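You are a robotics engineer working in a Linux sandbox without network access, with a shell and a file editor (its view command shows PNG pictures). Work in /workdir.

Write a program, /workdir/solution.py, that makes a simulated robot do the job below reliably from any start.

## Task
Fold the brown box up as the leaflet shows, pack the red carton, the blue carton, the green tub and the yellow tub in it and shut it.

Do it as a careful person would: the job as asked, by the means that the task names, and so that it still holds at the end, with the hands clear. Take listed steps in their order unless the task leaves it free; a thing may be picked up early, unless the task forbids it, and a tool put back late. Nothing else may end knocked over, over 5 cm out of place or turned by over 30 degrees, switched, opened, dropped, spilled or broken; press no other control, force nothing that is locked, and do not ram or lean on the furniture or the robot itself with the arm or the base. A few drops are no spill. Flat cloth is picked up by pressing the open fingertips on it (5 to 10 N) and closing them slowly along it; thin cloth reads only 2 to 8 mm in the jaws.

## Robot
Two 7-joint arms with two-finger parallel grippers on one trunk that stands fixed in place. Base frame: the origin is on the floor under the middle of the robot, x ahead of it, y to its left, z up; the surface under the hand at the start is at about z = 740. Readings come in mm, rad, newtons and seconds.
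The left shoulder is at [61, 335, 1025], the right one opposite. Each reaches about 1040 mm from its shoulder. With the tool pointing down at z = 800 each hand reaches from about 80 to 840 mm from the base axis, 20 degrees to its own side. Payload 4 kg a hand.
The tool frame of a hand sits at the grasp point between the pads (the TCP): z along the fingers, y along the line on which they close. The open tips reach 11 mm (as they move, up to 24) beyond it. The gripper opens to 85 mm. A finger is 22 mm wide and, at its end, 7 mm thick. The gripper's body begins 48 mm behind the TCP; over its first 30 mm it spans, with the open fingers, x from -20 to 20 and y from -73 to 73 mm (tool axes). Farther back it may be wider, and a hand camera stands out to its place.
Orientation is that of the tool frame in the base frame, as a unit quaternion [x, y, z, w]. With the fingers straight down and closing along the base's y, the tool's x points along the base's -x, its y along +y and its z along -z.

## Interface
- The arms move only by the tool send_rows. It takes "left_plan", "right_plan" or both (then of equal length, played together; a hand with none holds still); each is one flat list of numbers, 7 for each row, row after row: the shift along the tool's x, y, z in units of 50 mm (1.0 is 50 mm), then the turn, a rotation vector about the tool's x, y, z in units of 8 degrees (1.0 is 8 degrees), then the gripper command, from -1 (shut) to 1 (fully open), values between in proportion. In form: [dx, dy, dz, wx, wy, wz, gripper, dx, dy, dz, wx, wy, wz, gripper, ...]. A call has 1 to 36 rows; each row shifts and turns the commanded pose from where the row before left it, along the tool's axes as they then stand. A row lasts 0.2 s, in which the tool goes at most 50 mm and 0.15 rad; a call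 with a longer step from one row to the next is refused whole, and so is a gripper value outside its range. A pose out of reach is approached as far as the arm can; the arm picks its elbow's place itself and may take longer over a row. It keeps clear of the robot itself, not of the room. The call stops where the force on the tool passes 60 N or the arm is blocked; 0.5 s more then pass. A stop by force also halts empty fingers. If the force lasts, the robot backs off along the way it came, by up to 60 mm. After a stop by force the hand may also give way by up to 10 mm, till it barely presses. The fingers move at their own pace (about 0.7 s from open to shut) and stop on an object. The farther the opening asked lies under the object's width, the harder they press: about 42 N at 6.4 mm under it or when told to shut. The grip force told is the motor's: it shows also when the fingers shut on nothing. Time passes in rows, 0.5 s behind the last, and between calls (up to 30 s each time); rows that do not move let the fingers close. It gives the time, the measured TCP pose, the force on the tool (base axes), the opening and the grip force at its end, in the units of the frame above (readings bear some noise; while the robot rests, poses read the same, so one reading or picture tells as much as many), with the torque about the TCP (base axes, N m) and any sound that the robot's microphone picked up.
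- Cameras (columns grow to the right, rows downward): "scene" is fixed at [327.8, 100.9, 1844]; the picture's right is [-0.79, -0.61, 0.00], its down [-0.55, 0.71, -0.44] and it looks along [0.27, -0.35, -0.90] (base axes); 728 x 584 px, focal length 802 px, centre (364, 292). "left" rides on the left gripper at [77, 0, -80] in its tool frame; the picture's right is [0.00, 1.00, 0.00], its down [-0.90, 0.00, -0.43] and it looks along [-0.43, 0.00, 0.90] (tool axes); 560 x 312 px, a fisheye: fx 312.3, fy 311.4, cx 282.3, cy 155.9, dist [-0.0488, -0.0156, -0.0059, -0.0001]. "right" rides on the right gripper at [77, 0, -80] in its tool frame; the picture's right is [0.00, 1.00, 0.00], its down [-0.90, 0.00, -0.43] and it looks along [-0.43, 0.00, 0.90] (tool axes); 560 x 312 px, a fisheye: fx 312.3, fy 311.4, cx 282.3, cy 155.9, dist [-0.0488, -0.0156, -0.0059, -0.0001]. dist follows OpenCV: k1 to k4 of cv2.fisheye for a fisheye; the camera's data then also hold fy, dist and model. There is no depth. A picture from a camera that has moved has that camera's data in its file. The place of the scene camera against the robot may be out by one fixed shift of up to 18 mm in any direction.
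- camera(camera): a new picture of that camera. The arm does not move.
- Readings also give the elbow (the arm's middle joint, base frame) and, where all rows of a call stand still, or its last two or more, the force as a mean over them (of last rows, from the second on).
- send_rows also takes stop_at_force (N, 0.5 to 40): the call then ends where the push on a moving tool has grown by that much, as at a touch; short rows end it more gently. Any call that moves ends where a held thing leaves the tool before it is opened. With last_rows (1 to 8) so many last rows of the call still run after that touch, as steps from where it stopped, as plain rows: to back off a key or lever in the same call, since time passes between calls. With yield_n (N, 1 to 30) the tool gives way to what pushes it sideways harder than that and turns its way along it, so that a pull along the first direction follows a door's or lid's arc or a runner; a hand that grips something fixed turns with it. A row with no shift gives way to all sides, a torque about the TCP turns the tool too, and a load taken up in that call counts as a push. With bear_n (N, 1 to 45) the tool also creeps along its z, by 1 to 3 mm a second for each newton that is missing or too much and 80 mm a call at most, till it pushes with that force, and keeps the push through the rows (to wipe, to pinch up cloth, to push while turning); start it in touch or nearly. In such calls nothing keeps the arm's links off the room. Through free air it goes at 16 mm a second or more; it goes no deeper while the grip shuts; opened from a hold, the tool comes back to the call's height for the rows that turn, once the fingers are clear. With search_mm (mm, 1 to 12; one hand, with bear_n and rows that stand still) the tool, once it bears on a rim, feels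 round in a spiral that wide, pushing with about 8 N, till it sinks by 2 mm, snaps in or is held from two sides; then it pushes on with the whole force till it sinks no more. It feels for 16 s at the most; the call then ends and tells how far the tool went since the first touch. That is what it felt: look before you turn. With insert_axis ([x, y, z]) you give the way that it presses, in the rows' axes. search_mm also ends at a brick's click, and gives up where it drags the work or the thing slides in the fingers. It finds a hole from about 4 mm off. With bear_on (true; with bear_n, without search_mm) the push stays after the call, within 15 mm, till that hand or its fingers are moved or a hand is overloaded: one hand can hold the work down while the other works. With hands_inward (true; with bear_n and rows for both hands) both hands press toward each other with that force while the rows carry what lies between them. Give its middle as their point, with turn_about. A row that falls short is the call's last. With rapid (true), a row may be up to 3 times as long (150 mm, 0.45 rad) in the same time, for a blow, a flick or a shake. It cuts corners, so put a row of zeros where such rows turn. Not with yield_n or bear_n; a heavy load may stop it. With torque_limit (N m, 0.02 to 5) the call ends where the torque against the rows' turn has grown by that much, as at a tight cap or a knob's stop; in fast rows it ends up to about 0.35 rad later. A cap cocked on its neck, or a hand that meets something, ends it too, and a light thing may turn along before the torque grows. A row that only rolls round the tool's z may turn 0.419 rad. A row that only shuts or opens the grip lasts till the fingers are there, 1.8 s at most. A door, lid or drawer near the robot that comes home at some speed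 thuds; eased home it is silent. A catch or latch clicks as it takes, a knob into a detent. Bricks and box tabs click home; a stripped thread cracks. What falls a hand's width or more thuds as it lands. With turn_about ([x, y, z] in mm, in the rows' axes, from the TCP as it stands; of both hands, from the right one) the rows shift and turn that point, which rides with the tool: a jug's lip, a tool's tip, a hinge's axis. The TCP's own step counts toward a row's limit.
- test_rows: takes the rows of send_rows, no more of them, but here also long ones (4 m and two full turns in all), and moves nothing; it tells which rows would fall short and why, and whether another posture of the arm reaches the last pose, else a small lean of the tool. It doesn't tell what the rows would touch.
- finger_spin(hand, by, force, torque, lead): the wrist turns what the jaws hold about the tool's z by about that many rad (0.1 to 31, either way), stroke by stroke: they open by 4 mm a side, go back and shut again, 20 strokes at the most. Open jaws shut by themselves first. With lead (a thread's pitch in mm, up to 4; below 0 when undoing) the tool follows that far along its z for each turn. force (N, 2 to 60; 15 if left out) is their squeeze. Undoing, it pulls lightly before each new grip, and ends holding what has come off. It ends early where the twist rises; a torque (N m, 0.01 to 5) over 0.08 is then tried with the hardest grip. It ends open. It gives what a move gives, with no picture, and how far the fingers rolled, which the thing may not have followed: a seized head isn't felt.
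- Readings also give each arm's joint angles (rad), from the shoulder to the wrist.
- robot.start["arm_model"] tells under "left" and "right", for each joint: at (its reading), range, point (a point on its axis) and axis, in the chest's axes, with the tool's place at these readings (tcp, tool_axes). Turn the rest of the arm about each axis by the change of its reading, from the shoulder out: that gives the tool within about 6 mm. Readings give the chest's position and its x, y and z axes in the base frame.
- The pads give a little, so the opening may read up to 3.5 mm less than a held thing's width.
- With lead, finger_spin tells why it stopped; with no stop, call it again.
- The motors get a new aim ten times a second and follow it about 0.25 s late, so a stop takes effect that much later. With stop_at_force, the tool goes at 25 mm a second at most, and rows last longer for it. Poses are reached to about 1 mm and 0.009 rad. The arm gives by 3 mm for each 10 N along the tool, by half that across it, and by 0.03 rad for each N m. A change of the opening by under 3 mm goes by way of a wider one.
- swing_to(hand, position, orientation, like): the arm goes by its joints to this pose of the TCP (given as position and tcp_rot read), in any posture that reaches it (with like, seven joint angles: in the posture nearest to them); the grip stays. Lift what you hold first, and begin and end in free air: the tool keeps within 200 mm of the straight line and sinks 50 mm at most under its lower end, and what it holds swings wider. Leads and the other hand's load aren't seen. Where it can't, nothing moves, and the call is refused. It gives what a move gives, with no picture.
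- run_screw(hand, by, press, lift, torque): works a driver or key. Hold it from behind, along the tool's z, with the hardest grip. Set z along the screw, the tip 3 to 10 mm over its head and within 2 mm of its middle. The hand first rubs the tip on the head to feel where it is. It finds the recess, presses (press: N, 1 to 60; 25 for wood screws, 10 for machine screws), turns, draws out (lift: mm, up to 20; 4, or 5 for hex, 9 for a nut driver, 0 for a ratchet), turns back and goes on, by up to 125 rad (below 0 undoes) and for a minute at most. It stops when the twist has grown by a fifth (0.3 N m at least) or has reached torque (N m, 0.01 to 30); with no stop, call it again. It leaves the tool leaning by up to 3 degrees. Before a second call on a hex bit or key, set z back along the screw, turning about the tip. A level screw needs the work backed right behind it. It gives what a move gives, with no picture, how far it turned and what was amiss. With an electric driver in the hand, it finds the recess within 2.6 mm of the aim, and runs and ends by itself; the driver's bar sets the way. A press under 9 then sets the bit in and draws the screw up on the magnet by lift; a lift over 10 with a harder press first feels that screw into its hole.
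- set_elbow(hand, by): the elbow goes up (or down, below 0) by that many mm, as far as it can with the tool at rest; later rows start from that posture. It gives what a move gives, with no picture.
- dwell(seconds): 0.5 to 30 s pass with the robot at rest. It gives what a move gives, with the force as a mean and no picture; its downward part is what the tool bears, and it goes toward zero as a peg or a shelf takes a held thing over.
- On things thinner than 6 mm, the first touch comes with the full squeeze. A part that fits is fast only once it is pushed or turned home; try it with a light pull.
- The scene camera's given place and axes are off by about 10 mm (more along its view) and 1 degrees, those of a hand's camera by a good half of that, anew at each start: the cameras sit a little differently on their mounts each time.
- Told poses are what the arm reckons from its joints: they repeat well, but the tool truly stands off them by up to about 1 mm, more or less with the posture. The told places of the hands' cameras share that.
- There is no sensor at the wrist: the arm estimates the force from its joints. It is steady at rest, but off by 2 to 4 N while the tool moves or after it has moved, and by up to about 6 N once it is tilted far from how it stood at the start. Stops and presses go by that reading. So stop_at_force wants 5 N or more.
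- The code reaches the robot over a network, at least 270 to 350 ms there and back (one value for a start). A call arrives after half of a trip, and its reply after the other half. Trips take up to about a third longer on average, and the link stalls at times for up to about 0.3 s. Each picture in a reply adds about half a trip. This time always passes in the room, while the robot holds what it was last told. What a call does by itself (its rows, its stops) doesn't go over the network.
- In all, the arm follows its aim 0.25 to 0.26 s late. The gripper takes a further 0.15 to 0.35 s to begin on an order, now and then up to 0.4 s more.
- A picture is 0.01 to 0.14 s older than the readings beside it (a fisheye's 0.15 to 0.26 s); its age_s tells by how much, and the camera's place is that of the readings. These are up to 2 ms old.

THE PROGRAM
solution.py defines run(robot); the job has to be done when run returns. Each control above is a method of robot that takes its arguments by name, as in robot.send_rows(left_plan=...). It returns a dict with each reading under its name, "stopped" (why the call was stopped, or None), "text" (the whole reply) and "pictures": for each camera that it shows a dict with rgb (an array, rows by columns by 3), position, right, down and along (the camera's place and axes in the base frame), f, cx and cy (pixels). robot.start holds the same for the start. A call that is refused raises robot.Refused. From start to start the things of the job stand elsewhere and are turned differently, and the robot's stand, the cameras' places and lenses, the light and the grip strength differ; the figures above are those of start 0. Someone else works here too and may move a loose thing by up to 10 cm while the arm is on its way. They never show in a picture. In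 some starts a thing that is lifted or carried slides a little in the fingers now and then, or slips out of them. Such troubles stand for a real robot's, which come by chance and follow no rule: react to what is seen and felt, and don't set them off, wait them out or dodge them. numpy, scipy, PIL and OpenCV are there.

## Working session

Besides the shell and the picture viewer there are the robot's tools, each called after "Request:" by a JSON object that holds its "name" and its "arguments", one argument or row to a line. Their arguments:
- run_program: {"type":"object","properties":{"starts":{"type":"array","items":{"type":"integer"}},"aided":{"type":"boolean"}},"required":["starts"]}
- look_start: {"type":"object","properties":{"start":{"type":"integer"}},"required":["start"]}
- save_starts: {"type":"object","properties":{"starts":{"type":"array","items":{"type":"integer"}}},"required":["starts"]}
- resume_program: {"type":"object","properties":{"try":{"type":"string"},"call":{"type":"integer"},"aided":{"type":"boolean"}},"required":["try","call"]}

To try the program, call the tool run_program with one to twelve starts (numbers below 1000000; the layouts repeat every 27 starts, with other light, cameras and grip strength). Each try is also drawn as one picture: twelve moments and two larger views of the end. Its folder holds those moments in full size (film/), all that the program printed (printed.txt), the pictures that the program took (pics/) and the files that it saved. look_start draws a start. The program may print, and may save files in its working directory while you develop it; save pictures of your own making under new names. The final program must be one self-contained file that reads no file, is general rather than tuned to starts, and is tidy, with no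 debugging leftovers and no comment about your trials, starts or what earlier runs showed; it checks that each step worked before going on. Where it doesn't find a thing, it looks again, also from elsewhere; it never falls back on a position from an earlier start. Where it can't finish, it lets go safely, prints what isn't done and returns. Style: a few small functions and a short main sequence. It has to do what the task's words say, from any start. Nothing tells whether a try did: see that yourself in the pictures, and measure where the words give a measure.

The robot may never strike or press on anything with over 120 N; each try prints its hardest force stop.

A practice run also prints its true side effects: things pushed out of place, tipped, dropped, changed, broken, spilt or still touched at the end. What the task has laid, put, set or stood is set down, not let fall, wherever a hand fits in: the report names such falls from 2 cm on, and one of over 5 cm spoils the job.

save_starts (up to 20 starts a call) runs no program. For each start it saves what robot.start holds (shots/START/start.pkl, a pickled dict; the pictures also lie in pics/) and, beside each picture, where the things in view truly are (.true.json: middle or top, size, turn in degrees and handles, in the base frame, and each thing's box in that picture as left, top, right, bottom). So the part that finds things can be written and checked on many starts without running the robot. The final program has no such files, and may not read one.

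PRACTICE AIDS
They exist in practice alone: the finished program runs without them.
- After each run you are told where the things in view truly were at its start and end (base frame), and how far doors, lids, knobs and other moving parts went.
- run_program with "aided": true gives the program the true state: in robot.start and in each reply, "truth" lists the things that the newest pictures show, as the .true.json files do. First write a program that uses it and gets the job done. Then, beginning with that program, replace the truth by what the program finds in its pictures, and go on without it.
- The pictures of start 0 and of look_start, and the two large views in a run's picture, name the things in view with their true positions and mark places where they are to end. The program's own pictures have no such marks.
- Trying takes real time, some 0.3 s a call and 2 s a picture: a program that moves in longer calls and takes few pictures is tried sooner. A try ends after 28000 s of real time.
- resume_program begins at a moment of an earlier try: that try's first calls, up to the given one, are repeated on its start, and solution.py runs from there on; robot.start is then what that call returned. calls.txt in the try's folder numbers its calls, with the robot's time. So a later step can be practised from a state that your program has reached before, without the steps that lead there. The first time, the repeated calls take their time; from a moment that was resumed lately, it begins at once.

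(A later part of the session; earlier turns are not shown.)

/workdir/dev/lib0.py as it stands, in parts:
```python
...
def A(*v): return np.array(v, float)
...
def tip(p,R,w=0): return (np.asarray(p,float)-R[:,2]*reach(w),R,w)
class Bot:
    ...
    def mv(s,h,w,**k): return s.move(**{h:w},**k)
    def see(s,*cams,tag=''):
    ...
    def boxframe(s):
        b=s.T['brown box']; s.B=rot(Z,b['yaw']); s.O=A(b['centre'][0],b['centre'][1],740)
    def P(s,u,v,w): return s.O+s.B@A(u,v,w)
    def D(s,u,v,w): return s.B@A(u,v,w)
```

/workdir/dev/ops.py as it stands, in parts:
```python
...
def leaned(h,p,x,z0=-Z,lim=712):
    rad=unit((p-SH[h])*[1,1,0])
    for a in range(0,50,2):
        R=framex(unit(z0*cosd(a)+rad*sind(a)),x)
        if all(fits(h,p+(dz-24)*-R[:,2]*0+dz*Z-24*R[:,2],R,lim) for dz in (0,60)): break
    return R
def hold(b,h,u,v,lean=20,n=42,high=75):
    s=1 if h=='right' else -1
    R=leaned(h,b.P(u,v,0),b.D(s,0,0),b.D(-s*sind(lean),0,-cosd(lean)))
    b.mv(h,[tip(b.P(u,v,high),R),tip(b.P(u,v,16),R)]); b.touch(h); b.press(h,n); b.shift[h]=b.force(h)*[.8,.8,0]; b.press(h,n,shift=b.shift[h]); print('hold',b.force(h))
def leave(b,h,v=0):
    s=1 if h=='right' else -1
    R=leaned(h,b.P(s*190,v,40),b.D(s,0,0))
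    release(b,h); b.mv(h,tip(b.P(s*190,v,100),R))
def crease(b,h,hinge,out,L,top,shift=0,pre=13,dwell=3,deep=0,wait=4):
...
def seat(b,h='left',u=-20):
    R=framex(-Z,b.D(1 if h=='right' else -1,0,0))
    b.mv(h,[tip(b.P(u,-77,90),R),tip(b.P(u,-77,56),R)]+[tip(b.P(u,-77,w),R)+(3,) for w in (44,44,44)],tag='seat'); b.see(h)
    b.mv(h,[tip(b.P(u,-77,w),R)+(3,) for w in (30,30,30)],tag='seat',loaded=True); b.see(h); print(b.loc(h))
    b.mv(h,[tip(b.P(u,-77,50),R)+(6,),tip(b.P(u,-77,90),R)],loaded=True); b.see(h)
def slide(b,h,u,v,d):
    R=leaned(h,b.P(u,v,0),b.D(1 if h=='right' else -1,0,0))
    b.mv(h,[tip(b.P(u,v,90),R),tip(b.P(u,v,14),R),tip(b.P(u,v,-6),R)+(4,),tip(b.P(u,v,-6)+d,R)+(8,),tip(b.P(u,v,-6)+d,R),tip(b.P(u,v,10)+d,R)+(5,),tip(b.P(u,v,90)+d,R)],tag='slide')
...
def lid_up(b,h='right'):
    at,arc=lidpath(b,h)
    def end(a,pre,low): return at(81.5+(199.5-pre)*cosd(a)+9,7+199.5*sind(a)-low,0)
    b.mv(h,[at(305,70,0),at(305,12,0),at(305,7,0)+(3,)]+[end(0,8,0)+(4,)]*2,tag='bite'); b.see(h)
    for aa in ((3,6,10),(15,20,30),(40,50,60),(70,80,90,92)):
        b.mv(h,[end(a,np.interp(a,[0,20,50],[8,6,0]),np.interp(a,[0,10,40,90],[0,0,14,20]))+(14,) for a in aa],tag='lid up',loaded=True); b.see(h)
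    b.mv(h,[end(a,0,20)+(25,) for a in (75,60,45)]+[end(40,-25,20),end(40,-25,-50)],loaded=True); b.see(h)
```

Request:
{"name": "resume_program", "arguments": {
  "try": "032_start0",
  "call": 110,
  "aided": true
}}

```text
start 0: the program ran to its end; ended at 372 s after 47 calls; force stops 0; side effects: none; picture: runs/033_start0/film.png
truly, at the start (base frame, mm): brown box middle [587.0, -235.0, 741.0], turned -82.0 degrees; red carton middle [726.0, 82.0, 756.0], turned -54.0 degrees; brown box inside top [589.0, -235.0, 743.0], turned -82.0 degrees; blue carton middle [640.0, -41.0, 756.0], turned 77.0 degrees; green tub middle [454.0, -489.0, 756.0], turned 27.0 degrees; yellow tub middle [631.0, -500.0, 756.0], turned 78.0 degrees; brown box right front ear middle [499.0, -368.0, 741.0], turned to -0.0 degrees (shut 90.0, open 0.0); brown box right side middle [605.0, -353.0, 741.0], turned to 0.0 degrees (shut 90.0, open 0.0); pivot pin middle [707.0, 462.0, 749.0], turned -90.0 degrees; brown box front wall middle [484.0, -250.0, 741.0], turned to -0.0 degrees (shut 90.0, open 0.0); brown box wall top middle [458.0, -254.0, 741.0], turned to -0.0 degrees (shut 90.0, open 0.0); brown box inner wall middle [433.0, -258.0, 741.0], turned to 0.0 degrees (shut 90.0, open 0.0); ball knob middle [715.0, 392.0, 754.0], turned -90.0 degrees; brown box right back ear middle [707.0, -337.0, 741.0], turned to 0.0 degrees (shut 90.0, open 0.0); red lever middle [775.0, 517.0, 756.0], turned -93.0 degrees; brown box back wall middle [690.0, -220.0, 741.0], turned to -0.0 degrees (shut 90.0, open 0.0)
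truly, at the end (base frame, mm): brown box middle [476.0, -169.0, 742.0], turned -86.0 degrees; brown box inside top [478.0, -169.0, 743.0], turned -86.0 degrees; blue carton middle [532.0, -621.0, 756.0], turned 0.0 degrees; green tub middle [454.0, -489.0, 756.0], turned 27.0 degrees; yellow tub middle [631.0, -500.0, 756.0], turned 78.0 degrees; brown box left lid wing middle [675.0, -60.0, 759.0], turned to 81.8 degrees (shut 90.0, open 0.0); brown box right lid wing middle [690.0, -263.0, 742.0], turned to 0.5 degrees (shut 90.0, open 0.0); brown box left back ear middle [551.0, -93.0, 764.0], turned to 86.3 degrees (shut 90.0, open 0.0); brown box lid middle [679.0, -154.0, 741.0], turned to 0.1 degrees (shut 90.0, open 0.0); brown box lid flap middle [773.0, -147.0, 742.0], turned to 0.3 degrees (shut 90.0, open 0.0); brown box right back ear middle [562.0, -234.0, 764.0], turned to 83.6 degrees (shut 90.0, open 0.0); brown box back wall middle [580.0, -162.0, 742.0], turned to -0.1 degrees (shut 90.0, open 0.0); brown box left side middle [469.0, -73.0, 764.0], turned to 90.6 degrees (shut 90.0, open 0.0); brown box right side middle [483.0, -265.0, 764.0], turned to 90.6 degrees (shut 90.0, open 0.0); brown box wall top middle [398.0, -175.0, 787.0], turned to 79.9 degrees (shut 90.0, open 0.0); brown box inner wall middle [402.0, -175.0, 766.0], turned to 99.0 degrees (shut 90.0, open 0.0)
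truly, parts that move: brown box right front ear turns from 90 (shut) to 0 (open) degrees: -0 at the start, -0 to 93 on the way, 89.6 at the end; brown box right side turns from 90 (shut) to 0 (open) degrees: 0 at the start, 0 to 90.7 on the way, 90.6 at the end; brown box front wall turns from 90 (shut) to 0 (open) degrees: -0 at the start, -0 to 90.7 on the way, 89.5 at the end; brown box wall top turns from 90 (shut) to 0 (open) degrees: -0 at the start, -0 to 98.5 on the way, 79.9 at the end; brown box inner wall turns from 90 (shut) to 0 (open) degrees: 0 at the start, 0 to 108.6 on the way, 99 at the end; brown box right back ear turns from 90 (shut) to 0 (open) degrees: 0 at the start, 0 to 84 on the way, 83.6 at the end; brown box back wall turns from 90 (shut) to 0 (open) degrees: -0 at the start, -0.1 to 0.3 on the way, -0.1 at the end; brown box left front ear turns from 90 (shut) to 0 (open) degrees: 87.4 at the start, 87.4 to 93 on the way, 89.6 at the end
#111  seen: f_wall=90 i_wall=101 lb_ear=87 lf_ear=90 l_side=91 rb_ear=84 rf_ear=90 r_side=91 w_top=78 ([520.0, -198.0, 741.0], -84.0, 0)
#112 t=263.5 seat | l e[15.3  4.9 12.3] 3d w0 Fl[16  8 15] Fr[-15  -6 -12] 
#113  seen:  ([520.0, -198.0, 741.0], -84.0, 0)
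#114 t=266.2 seat | l e[5.8 5.1 1.4] 2d w0 Fl[6 9 4] Fr[-5 -9 -1] 
#115  seen:  ([510.0, -199.0, 742.0], -83.0, 0)
[-23.8 -71.1  31.4]
#116 t=269.0  | l e[ -1.2  13.6 -31.6] 3d w0 Fl[1 0 0] stops so far: 1 stopped in row 5 (left hand): the arm was blocked (hand on the other arm); the commanded pose is now the measured one
#117  seen:  ([509.0, -199.0, 742.0], -83.0, 0)
#118 t=274.9 slide | l e[-0.4 -0.6  1.3] 0d w0 Fl[1 0 1] stops so far: 1
#119  seen:  ([486.0, -181.0, 741.0], -84.0, 0)
#120 t=278.5  | l e[-1.1  0.1 -1.3] 0d w0 Fl[2 0 0] stops so far: 1
hold [0.1 0.8 4.4]
#125  seen:  ([490.0, -183.0, 742.0], -85.0, 0)
#126 t=288.9  | r e[-0.  -0.5  0.6] 0d w0 Fr[ 0  1 -1] stops so far: 2
#129 t=302.9 crease | r e[0.9 0.5 0.1] 0d w0 Fr[0 2 0] stops so far: 2
#130  seen:  ([488.0, -177.0, 741.0], -83.0, 0)
#131 t=306.0  | r e[ 0.5 -0.1 -0.2] 0d w0 Fr[0 0 0] stops so far: 2
#132  seen:  ([488.0, -177.0, 741.0], -83.0, 0)
#133 t=310.4  | r e[0.5 0.2 0.2] 0d w0 Fr[-1  1  1] stops so far: 2
#136 t=328.5 crease | r e[0.3 0.6 3.4] 0d w0 Fr[-2  0  5] stops so far: 2
#137  seen:  ([473.0, -171.0, 742.0], -85.0, 0)
#138 t=332.0  | r e[-0.2  0.2  0.1] 0d w0 Fr[0 2 0] stops so far: 2
#139  seen:  ([473.0, -171.0, 742.0], -85.0, 0)
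#140 t=334.7  | l e[-0.4  1.2  0. ] 0d w0 Fl[1 0 1] stops so far: 2
#141 t=336.5  | l e[-0.3 -0.4 -0.3] 0d w0 Fl[0 0 1] stops so far: 2
#142 t=340.3  | r e[0.3 0.8 0.2] 0d w0 Fr[-1  1  0] stops so far: 2
hold [ 4.8  1.8 38.1]
#147  seen: i_wall=99 ([476.0, -171.0, 742.0], -85.0, 0)
#148 t=349.1  | l e[-0.1 -0.4  0.9] 0d w0 Fl[ 1 -1  1] Fr[ 4  2 41] stops so far: 2
#151 t=363.0 crease | l e[0.9 1.2 2.1] 0d w0 Fl[0 2 5] Fr[ 3  1 41] stops so far: 2
#152  seen: ll_wing=150 ([477.0, -169.0, 742.0], -86.0, 0)
#153 t=366.9  | l e[ 1.3  0.1 -0.8] 0d w0 Fl[1 0 1] Fr[ 3  1 41] stops so far: 2
#154  seen: ll_wing=82 ([477.0, -169.0, 742.0], -86.0, 0)
#155 t=369.6  | r e[-10.3  -1.5 -34.7] 3d w0 Fr[0 1 0] stops so far: 2
#156 t=371.3  | r e[-0.4  0.2  0. ] 0d w0 Fr[0 2 0] stops so far: 2
#157  seen: w_top=80 ([476.0, -169.0, 742.0], -86.0, 0)
```

```bash
cd /workdir/dev; cat >> ops.py <<'E'
def park(b,h,v=0,w=130):
    s=1 if h=='right' else -1
    b.mv(h,tip(b.P(s*230,v,w),leaned(h,b.P(s*230,v,w),b.D(s,0,0))))
E
cat > e10.py <<'E'
def run(robot):
    b=Bot(robot,110); b.quiet=True
    b.see('scene'); b.boxframe(); park(b,'right'); seat(b)
    slide(b,'left',0,10,A(-42,30,0)); b.see('left'); b.boxframe()
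    hold(b,'left',-35,205); park(b,'right',200); b.see('scene','right'); b.boxframe(); crease(b,'right',(92.5,215),(1,0),36.5,150,dwell=3)
    crease(b,'right',(45,279.5),(0,1),37.5,175,pre=16,dwell=1,deep=6,wait=20); park(b,'right',200)
    leave(b,'left',200); hold(b,'right',35,205); b.see('scene','left'); b.boxframe(); crease(b,'left',(-92.5,215),(-1,0),36.5,150,dwell=3)
    leave(b,'right',200); b.see('scene')
    hold(b,'left',-30,20,n=30); b.see('scene'); b.boxframe(); lid_up(b); b.see('scene')
E
cat lib0.py ops.py e10.py > ../solution.py
```

```text
(no output)
```

Request:
{"name": "resume_program", "arguments": {
  "try": "032_start0",
  "call": 110,
  "aided": true
}}

```text
start 0: the program ran to its end; ended at 408 s after 68 calls; force stops 0; side effects: ox box is still touched; picture: runs/034_start0/film.png
truly, at the start (base frame, mm): brown box middle [587.0, -235.0, 741.0], turned -82.0 degrees; red carton middle [726.0, 82.0, 756.0], turned -54.0 degrees; brown box inside top [589.0, -235.0, 743.0], turned -82.0 degrees; blue carton middle [640.0, -41.0, 756.0], turned 77.0 degrees; green tub middle [454.0, -489.0, 756.0], turned 27.0 degrees; yellow tub middle [631.0, -500.0, 756.0], turned 78.0 degrees; brown box right front ear middle [499.0, -368.0, 741.0], turned to -0.0 degrees (shut 90.0, open 0.0); brown box right side middle [605.0, -353.0, 741.0], turned to 0.0 degrees (shut 90.0, open 0.0); pivot pin middle [707.0, 462.0, 749.0], turned -90.0 degrees; brown box front wall middle [484.0, -250.0, 741.0], turned to -0.0 degrees (shut 90.0, open 0.0); brown box wall top middle [458.0, -254.0, 741.0], turned to -0.0 degrees (shut 90.0, open 0.0); brown box inner wall middle [433.0, -258.0, 741.0], turned to 0.0 degrees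 (shut 90.0, open 0.0); ball knob middle [715.0, 392.0, 754.0], turned -90.0 degrees; brown box right back ear middle [707.0, -337.0, 741.0], turned to 0.0 degrees (shut 90.0, open 0.0); red lever middle [775.0, 517.0, 756.0], turned -93.0 degrees; brown box back wall middle [690.0, -220.0, 741.0], turned to -0.0 degrees (shut 90.0, open 0.0)
truly, at the end (base frame, mm): brown box middle [486.0, -170.0, 741.0], turned -86.0 degrees; red carton middle [660.0, -641.0, 756.0], turned -90.0 degrees; brown box inside top [488.0, -170.0, 743.0], turned -86.0 degrees; blue carton middle [532.0, -621.0, 756.0], turned 0.0 degrees; green tub middle [454.0, -489.0, 756.0], turned 27.0 degrees; yellow tub middle [631.0, -500.0, 756.0], turned 78.0 degrees; brown box left side middle [479.0, -74.0, 764.0], turned to 90.6 degrees (shut 90.0, open 0.0); brown box left back ear middle [560.0, -94.0, 764.0], turned to 86.4 degrees (shut 90.0, open 0.0); brown box back wall middle [590.0, -162.0, 741.0], turned to 0.1 degrees (shut 90.0, open 0.0); brown box inner wall middle [412.0, -176.0, 764.0], turned to 87.8 degrees (shut 90.0, open 0.0); brown box wall top middle [408.0, -176.0, 786.0], turned to 91.3 degrees (shut 90.0, open 0.0); brown box front wall middle [405.0, -177.0, 764.0], turned to 89.4 degrees (shut 90.0, open 0.0); brown box right back ear middle [572.0, -235.0, 764.0], turned to 83.7 degrees (shut 90.0, open 0.0); brown box right side middle [494.0, -266.0, 764.0], turned to 90.6 degrees (shut 90.0, open 0.0); brown box right front ear middle [413.0, -244.0, 764.0], turned to 89.6 degrees (shut 90.0, open 0.0); brown box lid middle [689.0, -155.0, 742.0], turned to -0.1 degrees (shut 90.0, open 0.0)
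truly, parts that move: brown box right front ear turns from 90 (shut) to 0 (open) degrees: -0 at the start, -0 to 89.6 on the way, 89.6 at the end; brown box right side turns from 90 (shut) to 0 (open) degrees: 0 at the start, 0 to 90.7 on the way, 90.6 at the end; brown box front wall turns from 90 (shut) to 0 (open) degrees: -0 at the start, -0 to 90.6 on the way, 89.4 at the end; brown box wall top turns from 90 (shut) to 0 (open) degrees: -0 at the start, -0 to 91.4 on the way, 91.3 at the end; brown box inner wall turns from 90 (shut) to 0 (open) degrees: 0 at the start, 0 to 100.6 on the way, 87.8 at the end; brown box right back ear turns from 90 (shut) to 0 (open) degrees: 0 at the start, 0 to 83.9 on the way, 83.7 at the end; brown box back wall turns from 90 (shut) to 0 (open) degrees: -0 at the start, -0.1 to 0.1 on the way, 0.1 at the end; brown box left side turns from 90 (shut) to 0 (open) degrees: 90.7 at the start, 90.6 to 90.7 on the way, 90.6 at the end
[ 0.8 -0.3  1.1] 0d w0 Fr[1 0 1] stops so far: 1
#131 t=306.2 crease | r e[ 0.5  0.1 -0.3] 0d w0 Fr[0 0 0] stops so far: 1
#132  seen:  ([496.0, -176.0, 741.0], -83.0, 0)
#133 t=309.3  | r e[ 0.3 -0.5 -0.2] 0d w0 Fr[0 0 0] stops so far: 1
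#134  seen:  ([497.0, -176.0, 741.0], -83.0, 0)
#135 t=313.6  | r e[ 0.5  0.9 -0. ] 0d w0 Fr[0 1 0] stops so far: 1
#138 t=331.9 crease | r e[ 0.6 -0.   3.4] 0d w0 Fr[-2  1  5] stops so far: 1
#139  seen:  ([483.0, -170.0, 742.0], -85.0, 0)
#140 t=335.3  | r e[0.3 0.5 0.2] 0d w0 Fr[0 2 0] stops so far: 1
#141  seen:  ([483.0, -170.0, 741.0], -85.0, 0)
#142 t=339.3  | r e[-0.3 -1.2 -0.3] 0d w0 Fr[0 1 0] stops so far: 1
#143 t=342.3  | l e[ 0.4 -1.3  0.9] 0d w0 Fl[1 0 1] stops so far: 1
#144 t=344.0  | l e[-0.1  0.4  0. ] 0d w0 Fl[ 1 -1  1] stops so far: 1
#145 t=346.2  | r e[-0.2  0.3  0.8] 1d w0 Fr[0 1 0] stops so far: 1
hold [ 3.6  2.9 38.2]
#150  seen:  ([484.0, -170.0, 742.0], -85.0, 0)
#151 t=356.0  | l e[0.6 0.3 0. ] 0d w0 Fl[ 1 -1  1] Fr[ 2  2 42] stops so far: 1
#154 t=369.0 crease | l e[ 0.8 -6.2 13.9] 2d w0 Fl[ 1 -6 14] Fr[ 1  2 41] stops so far: 1
#155  seen: ll_wing=132 ([485.0, -169.0, 742.0], -86.0, 0)
#156 t=372.8  | l e[-0.8  1.   0.1] 0d w0 Fl[0 1 1] Fr[ 1  2 41] stops so far: 1
#157  seen: ll_wing=70 ([485.0, -169.0, 742.0], -86.0, 0)
#158 t=375.5  | r e[-10.   -1.2 -35.8] 3d w0 Fr[-1  0 -1] stops so far: 1
#159 t=377.1  | r e[ 0.5 -0.8  0. ] 0d w0 Fr[-1  2  0] stops so far: 1
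#160  seen:  ([485.0, -169.0, 742.0], -86.0, 0)
#161 t=380.8  | l e[-0.2  1.   0.8] 0d w0 Fl[ 0 -1  1] stops so far: 1
hold [ 1.6 -1.9 27.1]
#165  seen:  ([486.0, -170.0, 741.0], -86.0, 0)
#166 t=391.4 bite Fl[ 1 -2 29] | r e[ 1.7 -0.4  2.9] 0d w0 Fr[2 1 3] stops so far: 1
#167  seen:  ([486.0, -170.0, 741.0], -86.0, 0)
#168 t=393.4 lid up Fl[ 1 -2 29] | r e[ 0.1 -0.3 -0.9] 0d w0 Fr[0 0 0] stops so far: 1
#169  seen:  ([486.0, -170.0, 741.0], -86.0, 0)
#170 t=396.8 lid up Fl[ 1 -2 29] | r e[ 0.9 -0.6 -0.7] 0d w0 Fr[ 0  2 -1] stops so far: 1
#171  seen:  ([486.0, -170.0, 741.0], -86.0, 0)
#172 t=399.9 lid up Fl[ 2 -2 29] | r e[ 1.2 -0.  -1.2] 0d w0 Fr[0 2 0] stops so far: 1
#173  seen: rf_ear=90 ([486.0, -170.0, 741.0], -86.0, 0)
#174 t=403.2 lid up Fl[ 1 -2 29] | r e[ 1.4  0.4 -0.2] 0d w0 Fr[0 2 0] stops so far: 1
#175  seen:  ([486.0, -170.0, 741.0], -86.0, 0)
#176 t=406.9  Fl[ 0 -2 30] | r e[1.2 0.2 0.1] 0d w0 Fr[0 1 0] stops so far: 1
#177  seen:  ([486.0, -170.0, 741.0], -86.0, 0)
#178  seen:  ([486.0, -170.0, 741.0], -86.0, 0)
```

```bash
cd /workdir/dev; ls; echo; cat lib0.py; echo ------; cat ops.py; echo ------; cat e10.py
```

```text
e1.py
e10.py
e2.py
e3.py
e4.py
e5.py
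e6.py
e7.py
e8.py
e9.py
geo.py
kin.py
lib0.py
ops.py
sheet.py

import numpy as np, cv2, time, pickle
from scipy.spatial.transform import Rotation as Rot
np.set_printoptions(precision=1, suppress=True, linewidth=160)
HANDS=('left','right')
def A(*v): return np.array(v, float)
def unit(v): v=np.asarray(v,float); return v/np.linalg.norm(v)
def frame(z, y):
    z=unit(z); y=unit(np.asarray(y,float)-z*np.dot(y,z)); return np.column_stack([np.cross(y,z),y,z])
def framex(z,x): return frame(z,np.cross(z,x))
def rot(axis, deg): return Rot.from_rotvec(unit(axis)*np.radians(deg)).as_matrix()
X,Y,Z=np.eye(3)
def sind(a): return np.sin(np.radians(a))
def cosd(a): return np.cos(np.radians(a))
def reach(w): return float(np.interp(w,[0,10,20,40,60,72,85],[23.6,23.9,23.7,21.9,18.4,15,10.3]))
def tip(p,R,w=0): return (np.asarray(p,float)-R[:,2]*reach(w),R,w)
class Bot:
    def __init__(s, robot, n0=0):
        s.r=robot; s.last=robot.start; s.T={}; s.shown={}; s.shift={'left':A(-6.5,7,0),'right':A(-6,-2,0)}; s.quiet=False; s.only=()
        s.width={h: 85. if robot.start[h+'_grip_width']>80 else (0. if robot.start[h+'_grip_width']<5 else robot.start[h+'_grip_width']) for h in HANDS}
        s.note(robot.start); s.n=n0; s.cmd={h:s.pose(h) for h in HANDS}
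    def note(s,r):
        for t in r.get('truth',[]) or []: s.T[t['name'].replace('brown box ','')]=t
    def pose(s,h):
        return np.array(s.last[h+'_position'],float), Rot.from_quat(s.last[h+'_tcp_rot']).as_matrix()
    def force(s,h): return np.array(s.last[h+'_force'])
    def plan(s,ways,step=40,ang=0.13):
        cur={h:s.cmd[h]+(s.width[h],) for h in ways}; rows={h:[] for h in ways}
        for k in range(max(len(w) for w in ways.values())):
            seg={}; n=1
            for h,w in ways.items():
                p0,R0,g0=cur[h]; p1,R1,g1=w[min(k,len(w)-1)][:3]
                st=w[k][3] if k<len(w) and len(w[k])>3 else step
                rv=Rot.from_matrix(R0.T@R1).as_rotvec(); seg[h]=(p0,R0,np.asarray(p1,float)-p0,rv,g1); cur[h]=(np.asarray(p1,float),R1,g1)
                n=int(max(n,np.ceil(np.linalg.norm(p1-p0)/st-1e-6),np.ceil(np.linalg.norm(rv)/ang)))
            for h,(p0,R0,d,rv,g) in seg.items():
                for i in range(n):
                    Ri=R0@Rot.from_rotvec(rv*i/n).as_matrix()
                    rows[h].append([*(Ri.T@d/n/50),*(np.degrees(rv/n)/8),g/42.5-1])
        return rows
    def move(s,left=None,right=None,step=40,ang=0.13,tag='',loaded=False,**k):
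        ways={h:(w if isinstance(w,list) else [w]) for h,w in (('left',left),('right',right)) if w is not None}
        if not loaded: s.sync(*ways)
        rows=s.plan(ways,step,ang); n=len(next(iter(rows.values())))
        for i in range(0,n,36):
            s.last=s.r.send_rows(**{h+'_plan':[float(x) for r in rows[h][i:i+36] for x in r] for h in rows},**k); s.n+=1
            if s.last['stopped'] or 'out of reach' in s.last['text']: break
        odd=s.last['stopped'] or 'out of reach' in s.last['text'] or 'bear_n' in k
        for h,w in ways.items():
            s.width[h]=w[-1][2]; s.cmd[h]=s.pose(h) if odd else (np.asarray(w[-1][0],float),w[-1][1])
        msg=f'#{s.n} t={s.last["time_s"]} {tag}'
        for h in HANDS:
            if h in ways:
                p,R=s.pose(h); msg+=f' | {h[0]} e{p-ways[h][-1][0]} {np.degrees(Rot.from_matrix(R.T@ways[h][-1][1]).magnitude()):.0f}d w{s.last[h+"_grip_width"]:.0f}'
            if h in ways or np.linalg.norm(s.force(h))>5: msg+=f' F{h[0]}{np.round(s.force(h)).astype(int)}'
        extra=[l for l in s.last['text'].split('\n') if not l.startswith(('time_s','left_','right_','chest','truth','right joints','left joints'))]
        extra=' '.join(extra).replace("the force on the tool changed by as much as was asked; the commanded pose now lies on the row's line, as far along as the tool got",'touch').replace('approached as far as the arm can','')[:220]
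        if not s.quiet or tag or (extra and 'touch' not in extra): print(msg,extra)
        return s.last
    def mv(s,h,w,**k): return s.move(**{h:w},**k)
    def see(s,*cams,tag=''):
        seen={}
        for c in cams or ('scene',):
            r=s.r.camera(camera=c); s.n+=1; s.note(r)
            for t in r.get('truth',[]): seen[t['name'].replace('brown box ','')]=t
        sh=lambda n:''.join(w[0] for w in n.split()[:-1])+'_'+n.split()[-1]
        print(f'#{s.n} {tag} seen:',' '.join(f"{sh(n)}={t['now']:.0f}" for n,t in sorted(seen.items()) if 'now' in t and abs(t['now']-s.shown.get(n,0))>1.5 and (not s.only or any(k in n for k in s.only))), (seen['brown box']['centre'],seen['brown box']['yaw'],seen['brown box']['tilt']) if 'brown box' in seen else '')
        for n,t in seen.items():
            if 'now' in t and abs(t['now']-s.shown.get(n,0))>1.5: s.shown[n]=t['now']
    def sync(s,*hs):
        for h in hs or HANDS: s.cmd[h]=s.pose(h)
    def loc(s,h):
        p,R=s.pose(h); return s.B.T@(p+R[:,2]*reach(s.width[h])-s.O)
    def swing(s,h,p,R,like=None):
        k={} if like is None else {'like':[float(x) for x in like]}
        s.last=s.r.swing_to(hand=h,position=[float(x) for x in p],orientation=[float(x) for x in Rot.from_matrix(R).as_quat()],**k); s.n+=1
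        s.cmd[h]=(np.asarray(p,float),R)
    def home(s):
        s.swing('right',A(450,-400,1000),frame(-Z,-X),[-0.1,0.29,0,1.67,0,1.18,-1.5])
        s.swing('left',A(450,200,1000),frame(-Z,X),[0.32,0.29,0,1.67,0,1.18,-1.89])
    def press(s,h,n=20,rows=6,on=True,shift=np.zeros(3)):
        p,R=s.pose(h)
        s.last=s.r.send_rows(**{h+'_plan':[*map(float,R.T@shift/50/rows),0,0,0,s.width[h]/42.5-1]*rows},bear_n=n,bear_on=on,insert_axis=[float(x) for x in R.T@-Z]); s.n+=1; s.sync(h)
        if not s.quiet: print(f'#{s.n} press',h,s.force(h),s.pose(h)[0]-p)
    def touch(s,h,depth=20,f=6):
        p,R=s.pose(h); s.mv(h,(p-depth*Z,R,s.width[h]),step=2.5,stop_at_force=f); return bool(s.last['stopped'])
    def up(s,h,dz,w=None):
        p,R=s.pose(h); return (p+dz*Z,R,s.width[h] if w is None else w)
    def boxframe(s):
        b=s.T['brown box']; s.B=rot(Z,b['yaw']); s.O=A(b['centre'][0],b['centre'][1],740)
    def P(s,u,v,w): return s.O+s.B@A(u,v,w)
    def D(s,u,v,w): return s.B@A(u,v,w)
------
SH={'left':A(60,335,1025),'right':A(60,-335,1025)}
def fits(h,p,R,lim=715): return np.linalg.norm(p-310*R[:,2]-SH[h])<lim
def carry(b,name,dest):
    for k in range(2):
        t=b.T[name]; c=A(*t['centre'][:2],740)
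        rad=unit((c-SH['right'])*[1,1,0])
        axes=[rot(Z,t['yaw']+a)@X for a in ((0,90,180,270) if 'carton' in name else ())] or [rad]
        x=max(axes,key=lambda a:a@rad+0.35*abs(a@(rot(Z,t['yaw'])@X)))
        for lean in range(0,50,5):
            R=framex(-Z*cosd(lean)+x*sind(lean),x)
            if fits('right',c+90*Z,R): break
        b.move(right=[tip(c+70*Z,R,85)]); b.see('right')
    t=b.T[name]; c=A(*t['centre'][:2],740); p=c+(32-lean*0.25)*Z
    b.move(right=[(p,R,85,12),(p,R,85),(p,R,0)],tag='grip'); print(b.last['right_finger_force'],lean)
    d=A(*dest,740)-c; R2=rot(Z,-np.degrees(np.arctan2(x[1],x[0])))@R
    b.move(right=[(p+45*Z,R,0,15),(p+45*Z+d,R2,0),(p+d+10*Z,R2,0,15),(p+d,R2,0,4),(p+d,R2,0),(p+d,R2,85),(p+d+60*Z,R2,85)])
def hand_down(h,p,out,lean=None):
    rad=unit((p-SH[h])*[1,1,0])
    for a in range(0,50,5):
        R=framex(-Z*cosd(a)+rad*sind(a),out)
        if fits(h,p+70*Z,R,705): break
    return R
def drag(b,goal,gyaw):
    b.boxframe(); turn=(gyaw-b.T['brown box']['yaw']+180)%360-180
    pts={'left':(-118,40),'right':(118,40)}
    def at(h,f):
        B=rot(Z,turn*f)@b.B; return b.O+(A(*goal,740)-b.O)*f+B@A(*pts[h],3)
    R={h:hand_down(h,at(h,0),Y if h=='left' else -Y) for h in HANDS}
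    b.move(**{h:[tip(at(h,0)+60*Z,R[h]),tip(at(h,0)+14*Z,R[h])] for h in HANDS})
    z={}
    for h in HANDS: b.touch(h); z[h]=b.pose(h)[0]-at(h,0)
    b.move(**{h:[(at(h,0)+z[h]-6*Z,R[h],0,3)]*2+[(at(h,f)+z[h]-6*Z,rot(Z,turn*f)@R[h],0,8) for f in (0.25,.5,.75,1,1)] for h in HANDS},tag='drag')
    b.move(**{h:[(b.pose(h)[0],b.pose(h)[1],0,4),b.up(h,80)] for h in HANDS},loaded=True)
def leaned(h,p,x,z0=-Z,lim=712):
    rad=unit((p-SH[h])*[1,1,0])
    for a in range(0,50,2):
        R=framex(unit(z0*cosd(a)+rad*sind(a)),x)
        if all(fits(h,p+(dz-24)*-R[:,2]*0+dz*Z-24*R[:,2],R,lim) for dz in (0,60)): break
    return R
def hold(b,h,u,v,lean=20,n=42,high=75):
    s=1 if h=='right' else -1
    R=leaned(h,b.P(u,v,0),b.D(s,0,0),b.D(-s*sind(lean),0,-cosd(lean)))
    b.mv(h,[tip(b.P(u,v,high),R),tip(b.P(u,v,16),R)]); b.touch(h); b.press(h,n); b.shift[h]=b.force(h)*[.8,.8,0]; b.press(h,n,shift=b.shift[h]); print('hold',b.force(h))
def leave(b,h,v=0):
    s=1 if h=='right' else -1
    R=leaned(h,b.P(s*190,v,40),b.D(s,0,0))
    release(b,h); b.mv(h,tip(b.P(s*190,v,100),R))
def crease(b,h,hinge,out,L,top,shift=0,pre=13,dwell=3,deep=0,wait=4):
    o=b.D(*out,0); H=b.P(*hinge,0); along=np.cross(Z,o)
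    R=leaned(h,H+(L+18)*o,o)
    def at(r,w,k=0): return tip(H+r*o+(w+z0)*Z+11*R[:,0]+k*shift*along,R)
    z0=0; b.mv(h,[at(L+6,70),at(L+6,9)]); b.touch(h)
    z0=b.pose(h)[0][2]-at(L+6,0)[0][2]
    way=[at(L-pre,0)+(3,)]*3+[at((L-pre)*cosd(a),L*sind(a))+(2.5,) for a in (8,16,24,32)]
    way+=[at(L+3,L*sind(32))+(8,),at(L+6,2,1)+(10,)]
    way+=[at((L-8)*cosd(a),L*sind(a)-9,1)+(5,) for a in (20,35,50,65,80)]
    r=L-12
    arc=lambda a: at(r*cosd(a)+1.5*sind(a),1.5+r*sind(a)-1.5*cosd(a),1)
    way+=[arc(a)+(6,) for a in list(range(95,top,15))+[top]*dwell]
    if deep: p,_,_=arc(top); way+=[(p-deep*Z,R,0,4)]*wait
    b.mv(h,way,tag='crease'); b.see(h)
    b.mv(h,[arc(a) for a in range(top-20,89,-20)]+[at(25,r,1),at(30,75,1)],step=14,loaded=True); b.see(h); return at,arc
def ear(b,s,e,gap=21):
    h='right' if s>0 else 'left'; W=60
    R=framex(-Z,b.D(0,1,0))
    def at(u,v,w=12,g=W): return (b.P(s*u,e*v,w+reach(W)),R,g)
    def arc(a,w=12,r=37):
        off=1.5+6.5*abs(cosd(a))+11*abs(sind(a))
        return at(96.5-r*sind(a)+off*cosd(a)+6.5+W/2,78+r*cosd(a)+off*sind(a),w)
    way=[arc(-65,70),arc(-65)+(20,)]+[arc(a)+(12,) for a in (-40,-15,10,35,60,85)]
    way+=[at(89,55,15)+(9,),at(89,55,15),at(89,55,15,gap),at(89,55,15,gap)]
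    b.mv(h,way,tag='ear'); b.see(h)
    b.mv(h,[at(89,55,15)]*2+[at(89,80,15)+(10,),at(89,102,15)+(12,),at(89,102,70)]); b.see(h)
def front_up(b,h='left'):
    s=1 if h=='right' else -1
    R=framex(-Z,b.D(s,0,0)); r=84
    at=lambda u,a:tip(b.P(s*(u+11),-81.5-r*cosd(a),-1+r*sind(a)),R)
    b.mv(h,[(at(98,0)[0]+70*Z,R,0),(at(98,0)[0]+9*Z,R,0),at(98,0)+(4,)]+[at(82,0)+(4,)]*3+[at(82,a)+(6,) for a in (8,16,24,35,45,60,75,90,90)],tag='up'); b.see(h)
    b.mv(h,[at(82,60)+(10,),at(105,60)+(10,)],loaded=True); b.see(h)
def roll(b,h='left',u=35,ends=()):
    s=1 if h=='right' else -1
    def at(v,w,lean):
        R=framex(b.D(-s*sind(10),cosd(10)*sind(lean),-cosd(10)*cosd(lean)),b.D(s,0,0))
        return tip(b.P(s*u,v,w)+7*R[:,2],R)
    def arc(c,r,rho,lean,off=8.5): return at(c[0]+r*sind(rho)-off*cosd(rho),c[1]+r*cosd(rho)+off*sind(rho),lean)
    F,T,I=(-81.5,1.5),(-81.5,46.5),(-74.5,46.5)
    p,R,_=arc(F,92,-62,25)
    steps=[(F,87,-50,25),(F,84,-35,25),(F,81,-20,25),(F,80,0,25),(T,35,20,25),(T,36,40,20),(T,38,60,15),(T,40,80,10),(I,34,100,0),(I,35,120,-5),(I,36,140,-15)]
    b.mv(h,[(p+50*Z-20*b.B[:,1],R,0),(p-15*b.B[:,1],R,0)]+[arc(*p)+(8,) for p in steps],tag='roll'); b.see(h)
    for st in ends:
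        b.mv(h,[at(*st)+(5,)]*2,tag=f'end {st}',loaded=True); b.shown={}; b.see(h)
        if np.linalg.norm(b.force(h))>48: break
    return at
def release(b,h,up=70):
    p,R=b.pose(h); d=-b.shift[h]+30*Z
    b.mv(h,[(p+d,R,0,7),(p+d+up*Z,R,0)])
def pinch(b,h='right',u=40,lean=8):
    s=1 if h=='right' else -1
    R=framex(b.D(-s*sind(lean),0,-cosd(lean)),b.D(s,0,0))
    at=lambda v,w,g:(b.P(s*u,v,w)-24*R[:,2],R,g)
    b.mv(h,[at(-76,85,66),at(-76,30,66)+(20,),at(-76,7,66)+(8,)],tag='over'); b.see(h)
    for g in (40,28,16,0):
        b.mv(h,[at(-76,7,g)]*5,tag='pinch',loaded=True); b.shown={}; b.see(h)
    b.mv(h,[at(-77,3,0)+(2,)]*3,tag='down',loaded=True); b.shown={}; b.see(h)
    b.mv(h,[at(-78,7,40)]*5,tag='open',loaded=True); b.shown={}; b.see(h)
    b.mv(h,[at(-78,80,40)+(20,)]); b.shown={}; b.see(h)
def seat(b,h='left',u=-20):
    R=framex(-Z,b.D(1 if h=='right' else -1,0,0))
    b.mv(h,[tip(b.P(u,-77,90),R),tip(b.P(u,-77,56),R)]+[tip(b.P(u,-77,w),R)+(3,) for w in (44,44,44)],tag='seat'); b.see(h)
    b.mv(h,[tip(b.P(u,-77,w),R)+(3,) for w in (30,30,30)],tag='seat',loaded=True); b.see(h); print(b.loc(h))
    b.mv(h,[tip(b.P(u,-77,50),R)+(6,),tip(b.P(u,-77,90),R)],loaded=True); b.see(h)
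def slide(b,h,u,v,d):
    R=leaned(h,b.P(u,v,0),b.D(1 if h=='right' else -1,0,0))
    b.mv(h,[tip(b.P(u,v,90),R),tip(b.P(u,v,14),R),tip(b.P(u,v,-6),R)+(4,),tip(b.P(u,v,-6)+d,R)+(8,),tip(b.P(u,v,-6)+d,R),tip(b.P(u,v,10)+d,R)+(5,),tip(b.P(u,v,90)+d,R)],tag='slide')
def lidpath(b,h='right',u=30):
    def at(v,w,lean):
        p=b.P(u,v,w); R=leaned(h,p,b.D(1,0,0),b.D(0,-sind(lean),-cosd(lean))); return tip(p+7*R[:,2],R)
    def arc(c,r,rho,lean=0,off=12): return at(c[0]-r*sind(rho)+off*cosd(rho),c[1]+r*cosd(rho)+off*sind(rho),lean)
    return at,arc
def lid_up(b,h='right'):
    at,arc=lidpath(b,h)
    def end(a,pre,low): return at(81.5+(199.5-pre)*cosd(a)+9,7+199.5*sind(a)-low,0)
    b.mv(h,[at(305,70,0),at(305,12,0),at(305,7,0)+(3,)]+[end(0,8,0)+(4,)]*2,tag='bite'); b.see(h)
    for aa in ((3,6,10),(15,20,30),(40,50,60),(70,80,90,92)):
        b.mv(h,[end(a,np.interp(a,[0,20,50],[8,6,0]),np.interp(a,[0,10,40,90],[0,0,14,20]))+(14,) for a in aa],tag='lid up',loaded=True); b.see(h)
    b.mv(h,[end(a,0,20)+(25,) for a in (75,60,45)]+[end(40,-25,20),end(40,-25,-50)],loaded=True); b.see(h)
def park(b,h,v=0,w=130):
    s=1 if h=='right' else -1
    b.mv(h,tip(b.P(s*230,v,w),leaned(h,b.P(s*230,v,w),b.D(s,0,0))))
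------
def run(robot):
    b=Bot(robot,110); b.quiet=True
    b.see('scene'); b.boxframe(); park(b,'right'); seat(b)
    slide(b,'left',0,10,A(-42,30,0)); b.see('left'); b.boxframe()
    hold(b,'left',-35,205); park(b,'right',200); b.see('scene','right'); b.boxframe(); crease(b,'right',(92.5,215),(1,0),36.5,150,dwell=3)
    crease(b,'right',(45,279.5),(0,1),37.5,175,pre=16,dwell=1,deep=6,wait=20); park(b,'right',200)
    leave(b,'left',200); hold(b,'right',35,205); b.see('scene','left'); b.boxframe(); crease(b,'left',(-92.5,215),(-1,0),36.5,150,dwell=3)
    leave(b,'right',200); b.see('scene')
    hold(b,'left',-30,20,n=30); b.see('scene'); b.boxframe(); lid_up(b); b.see('scene')
```

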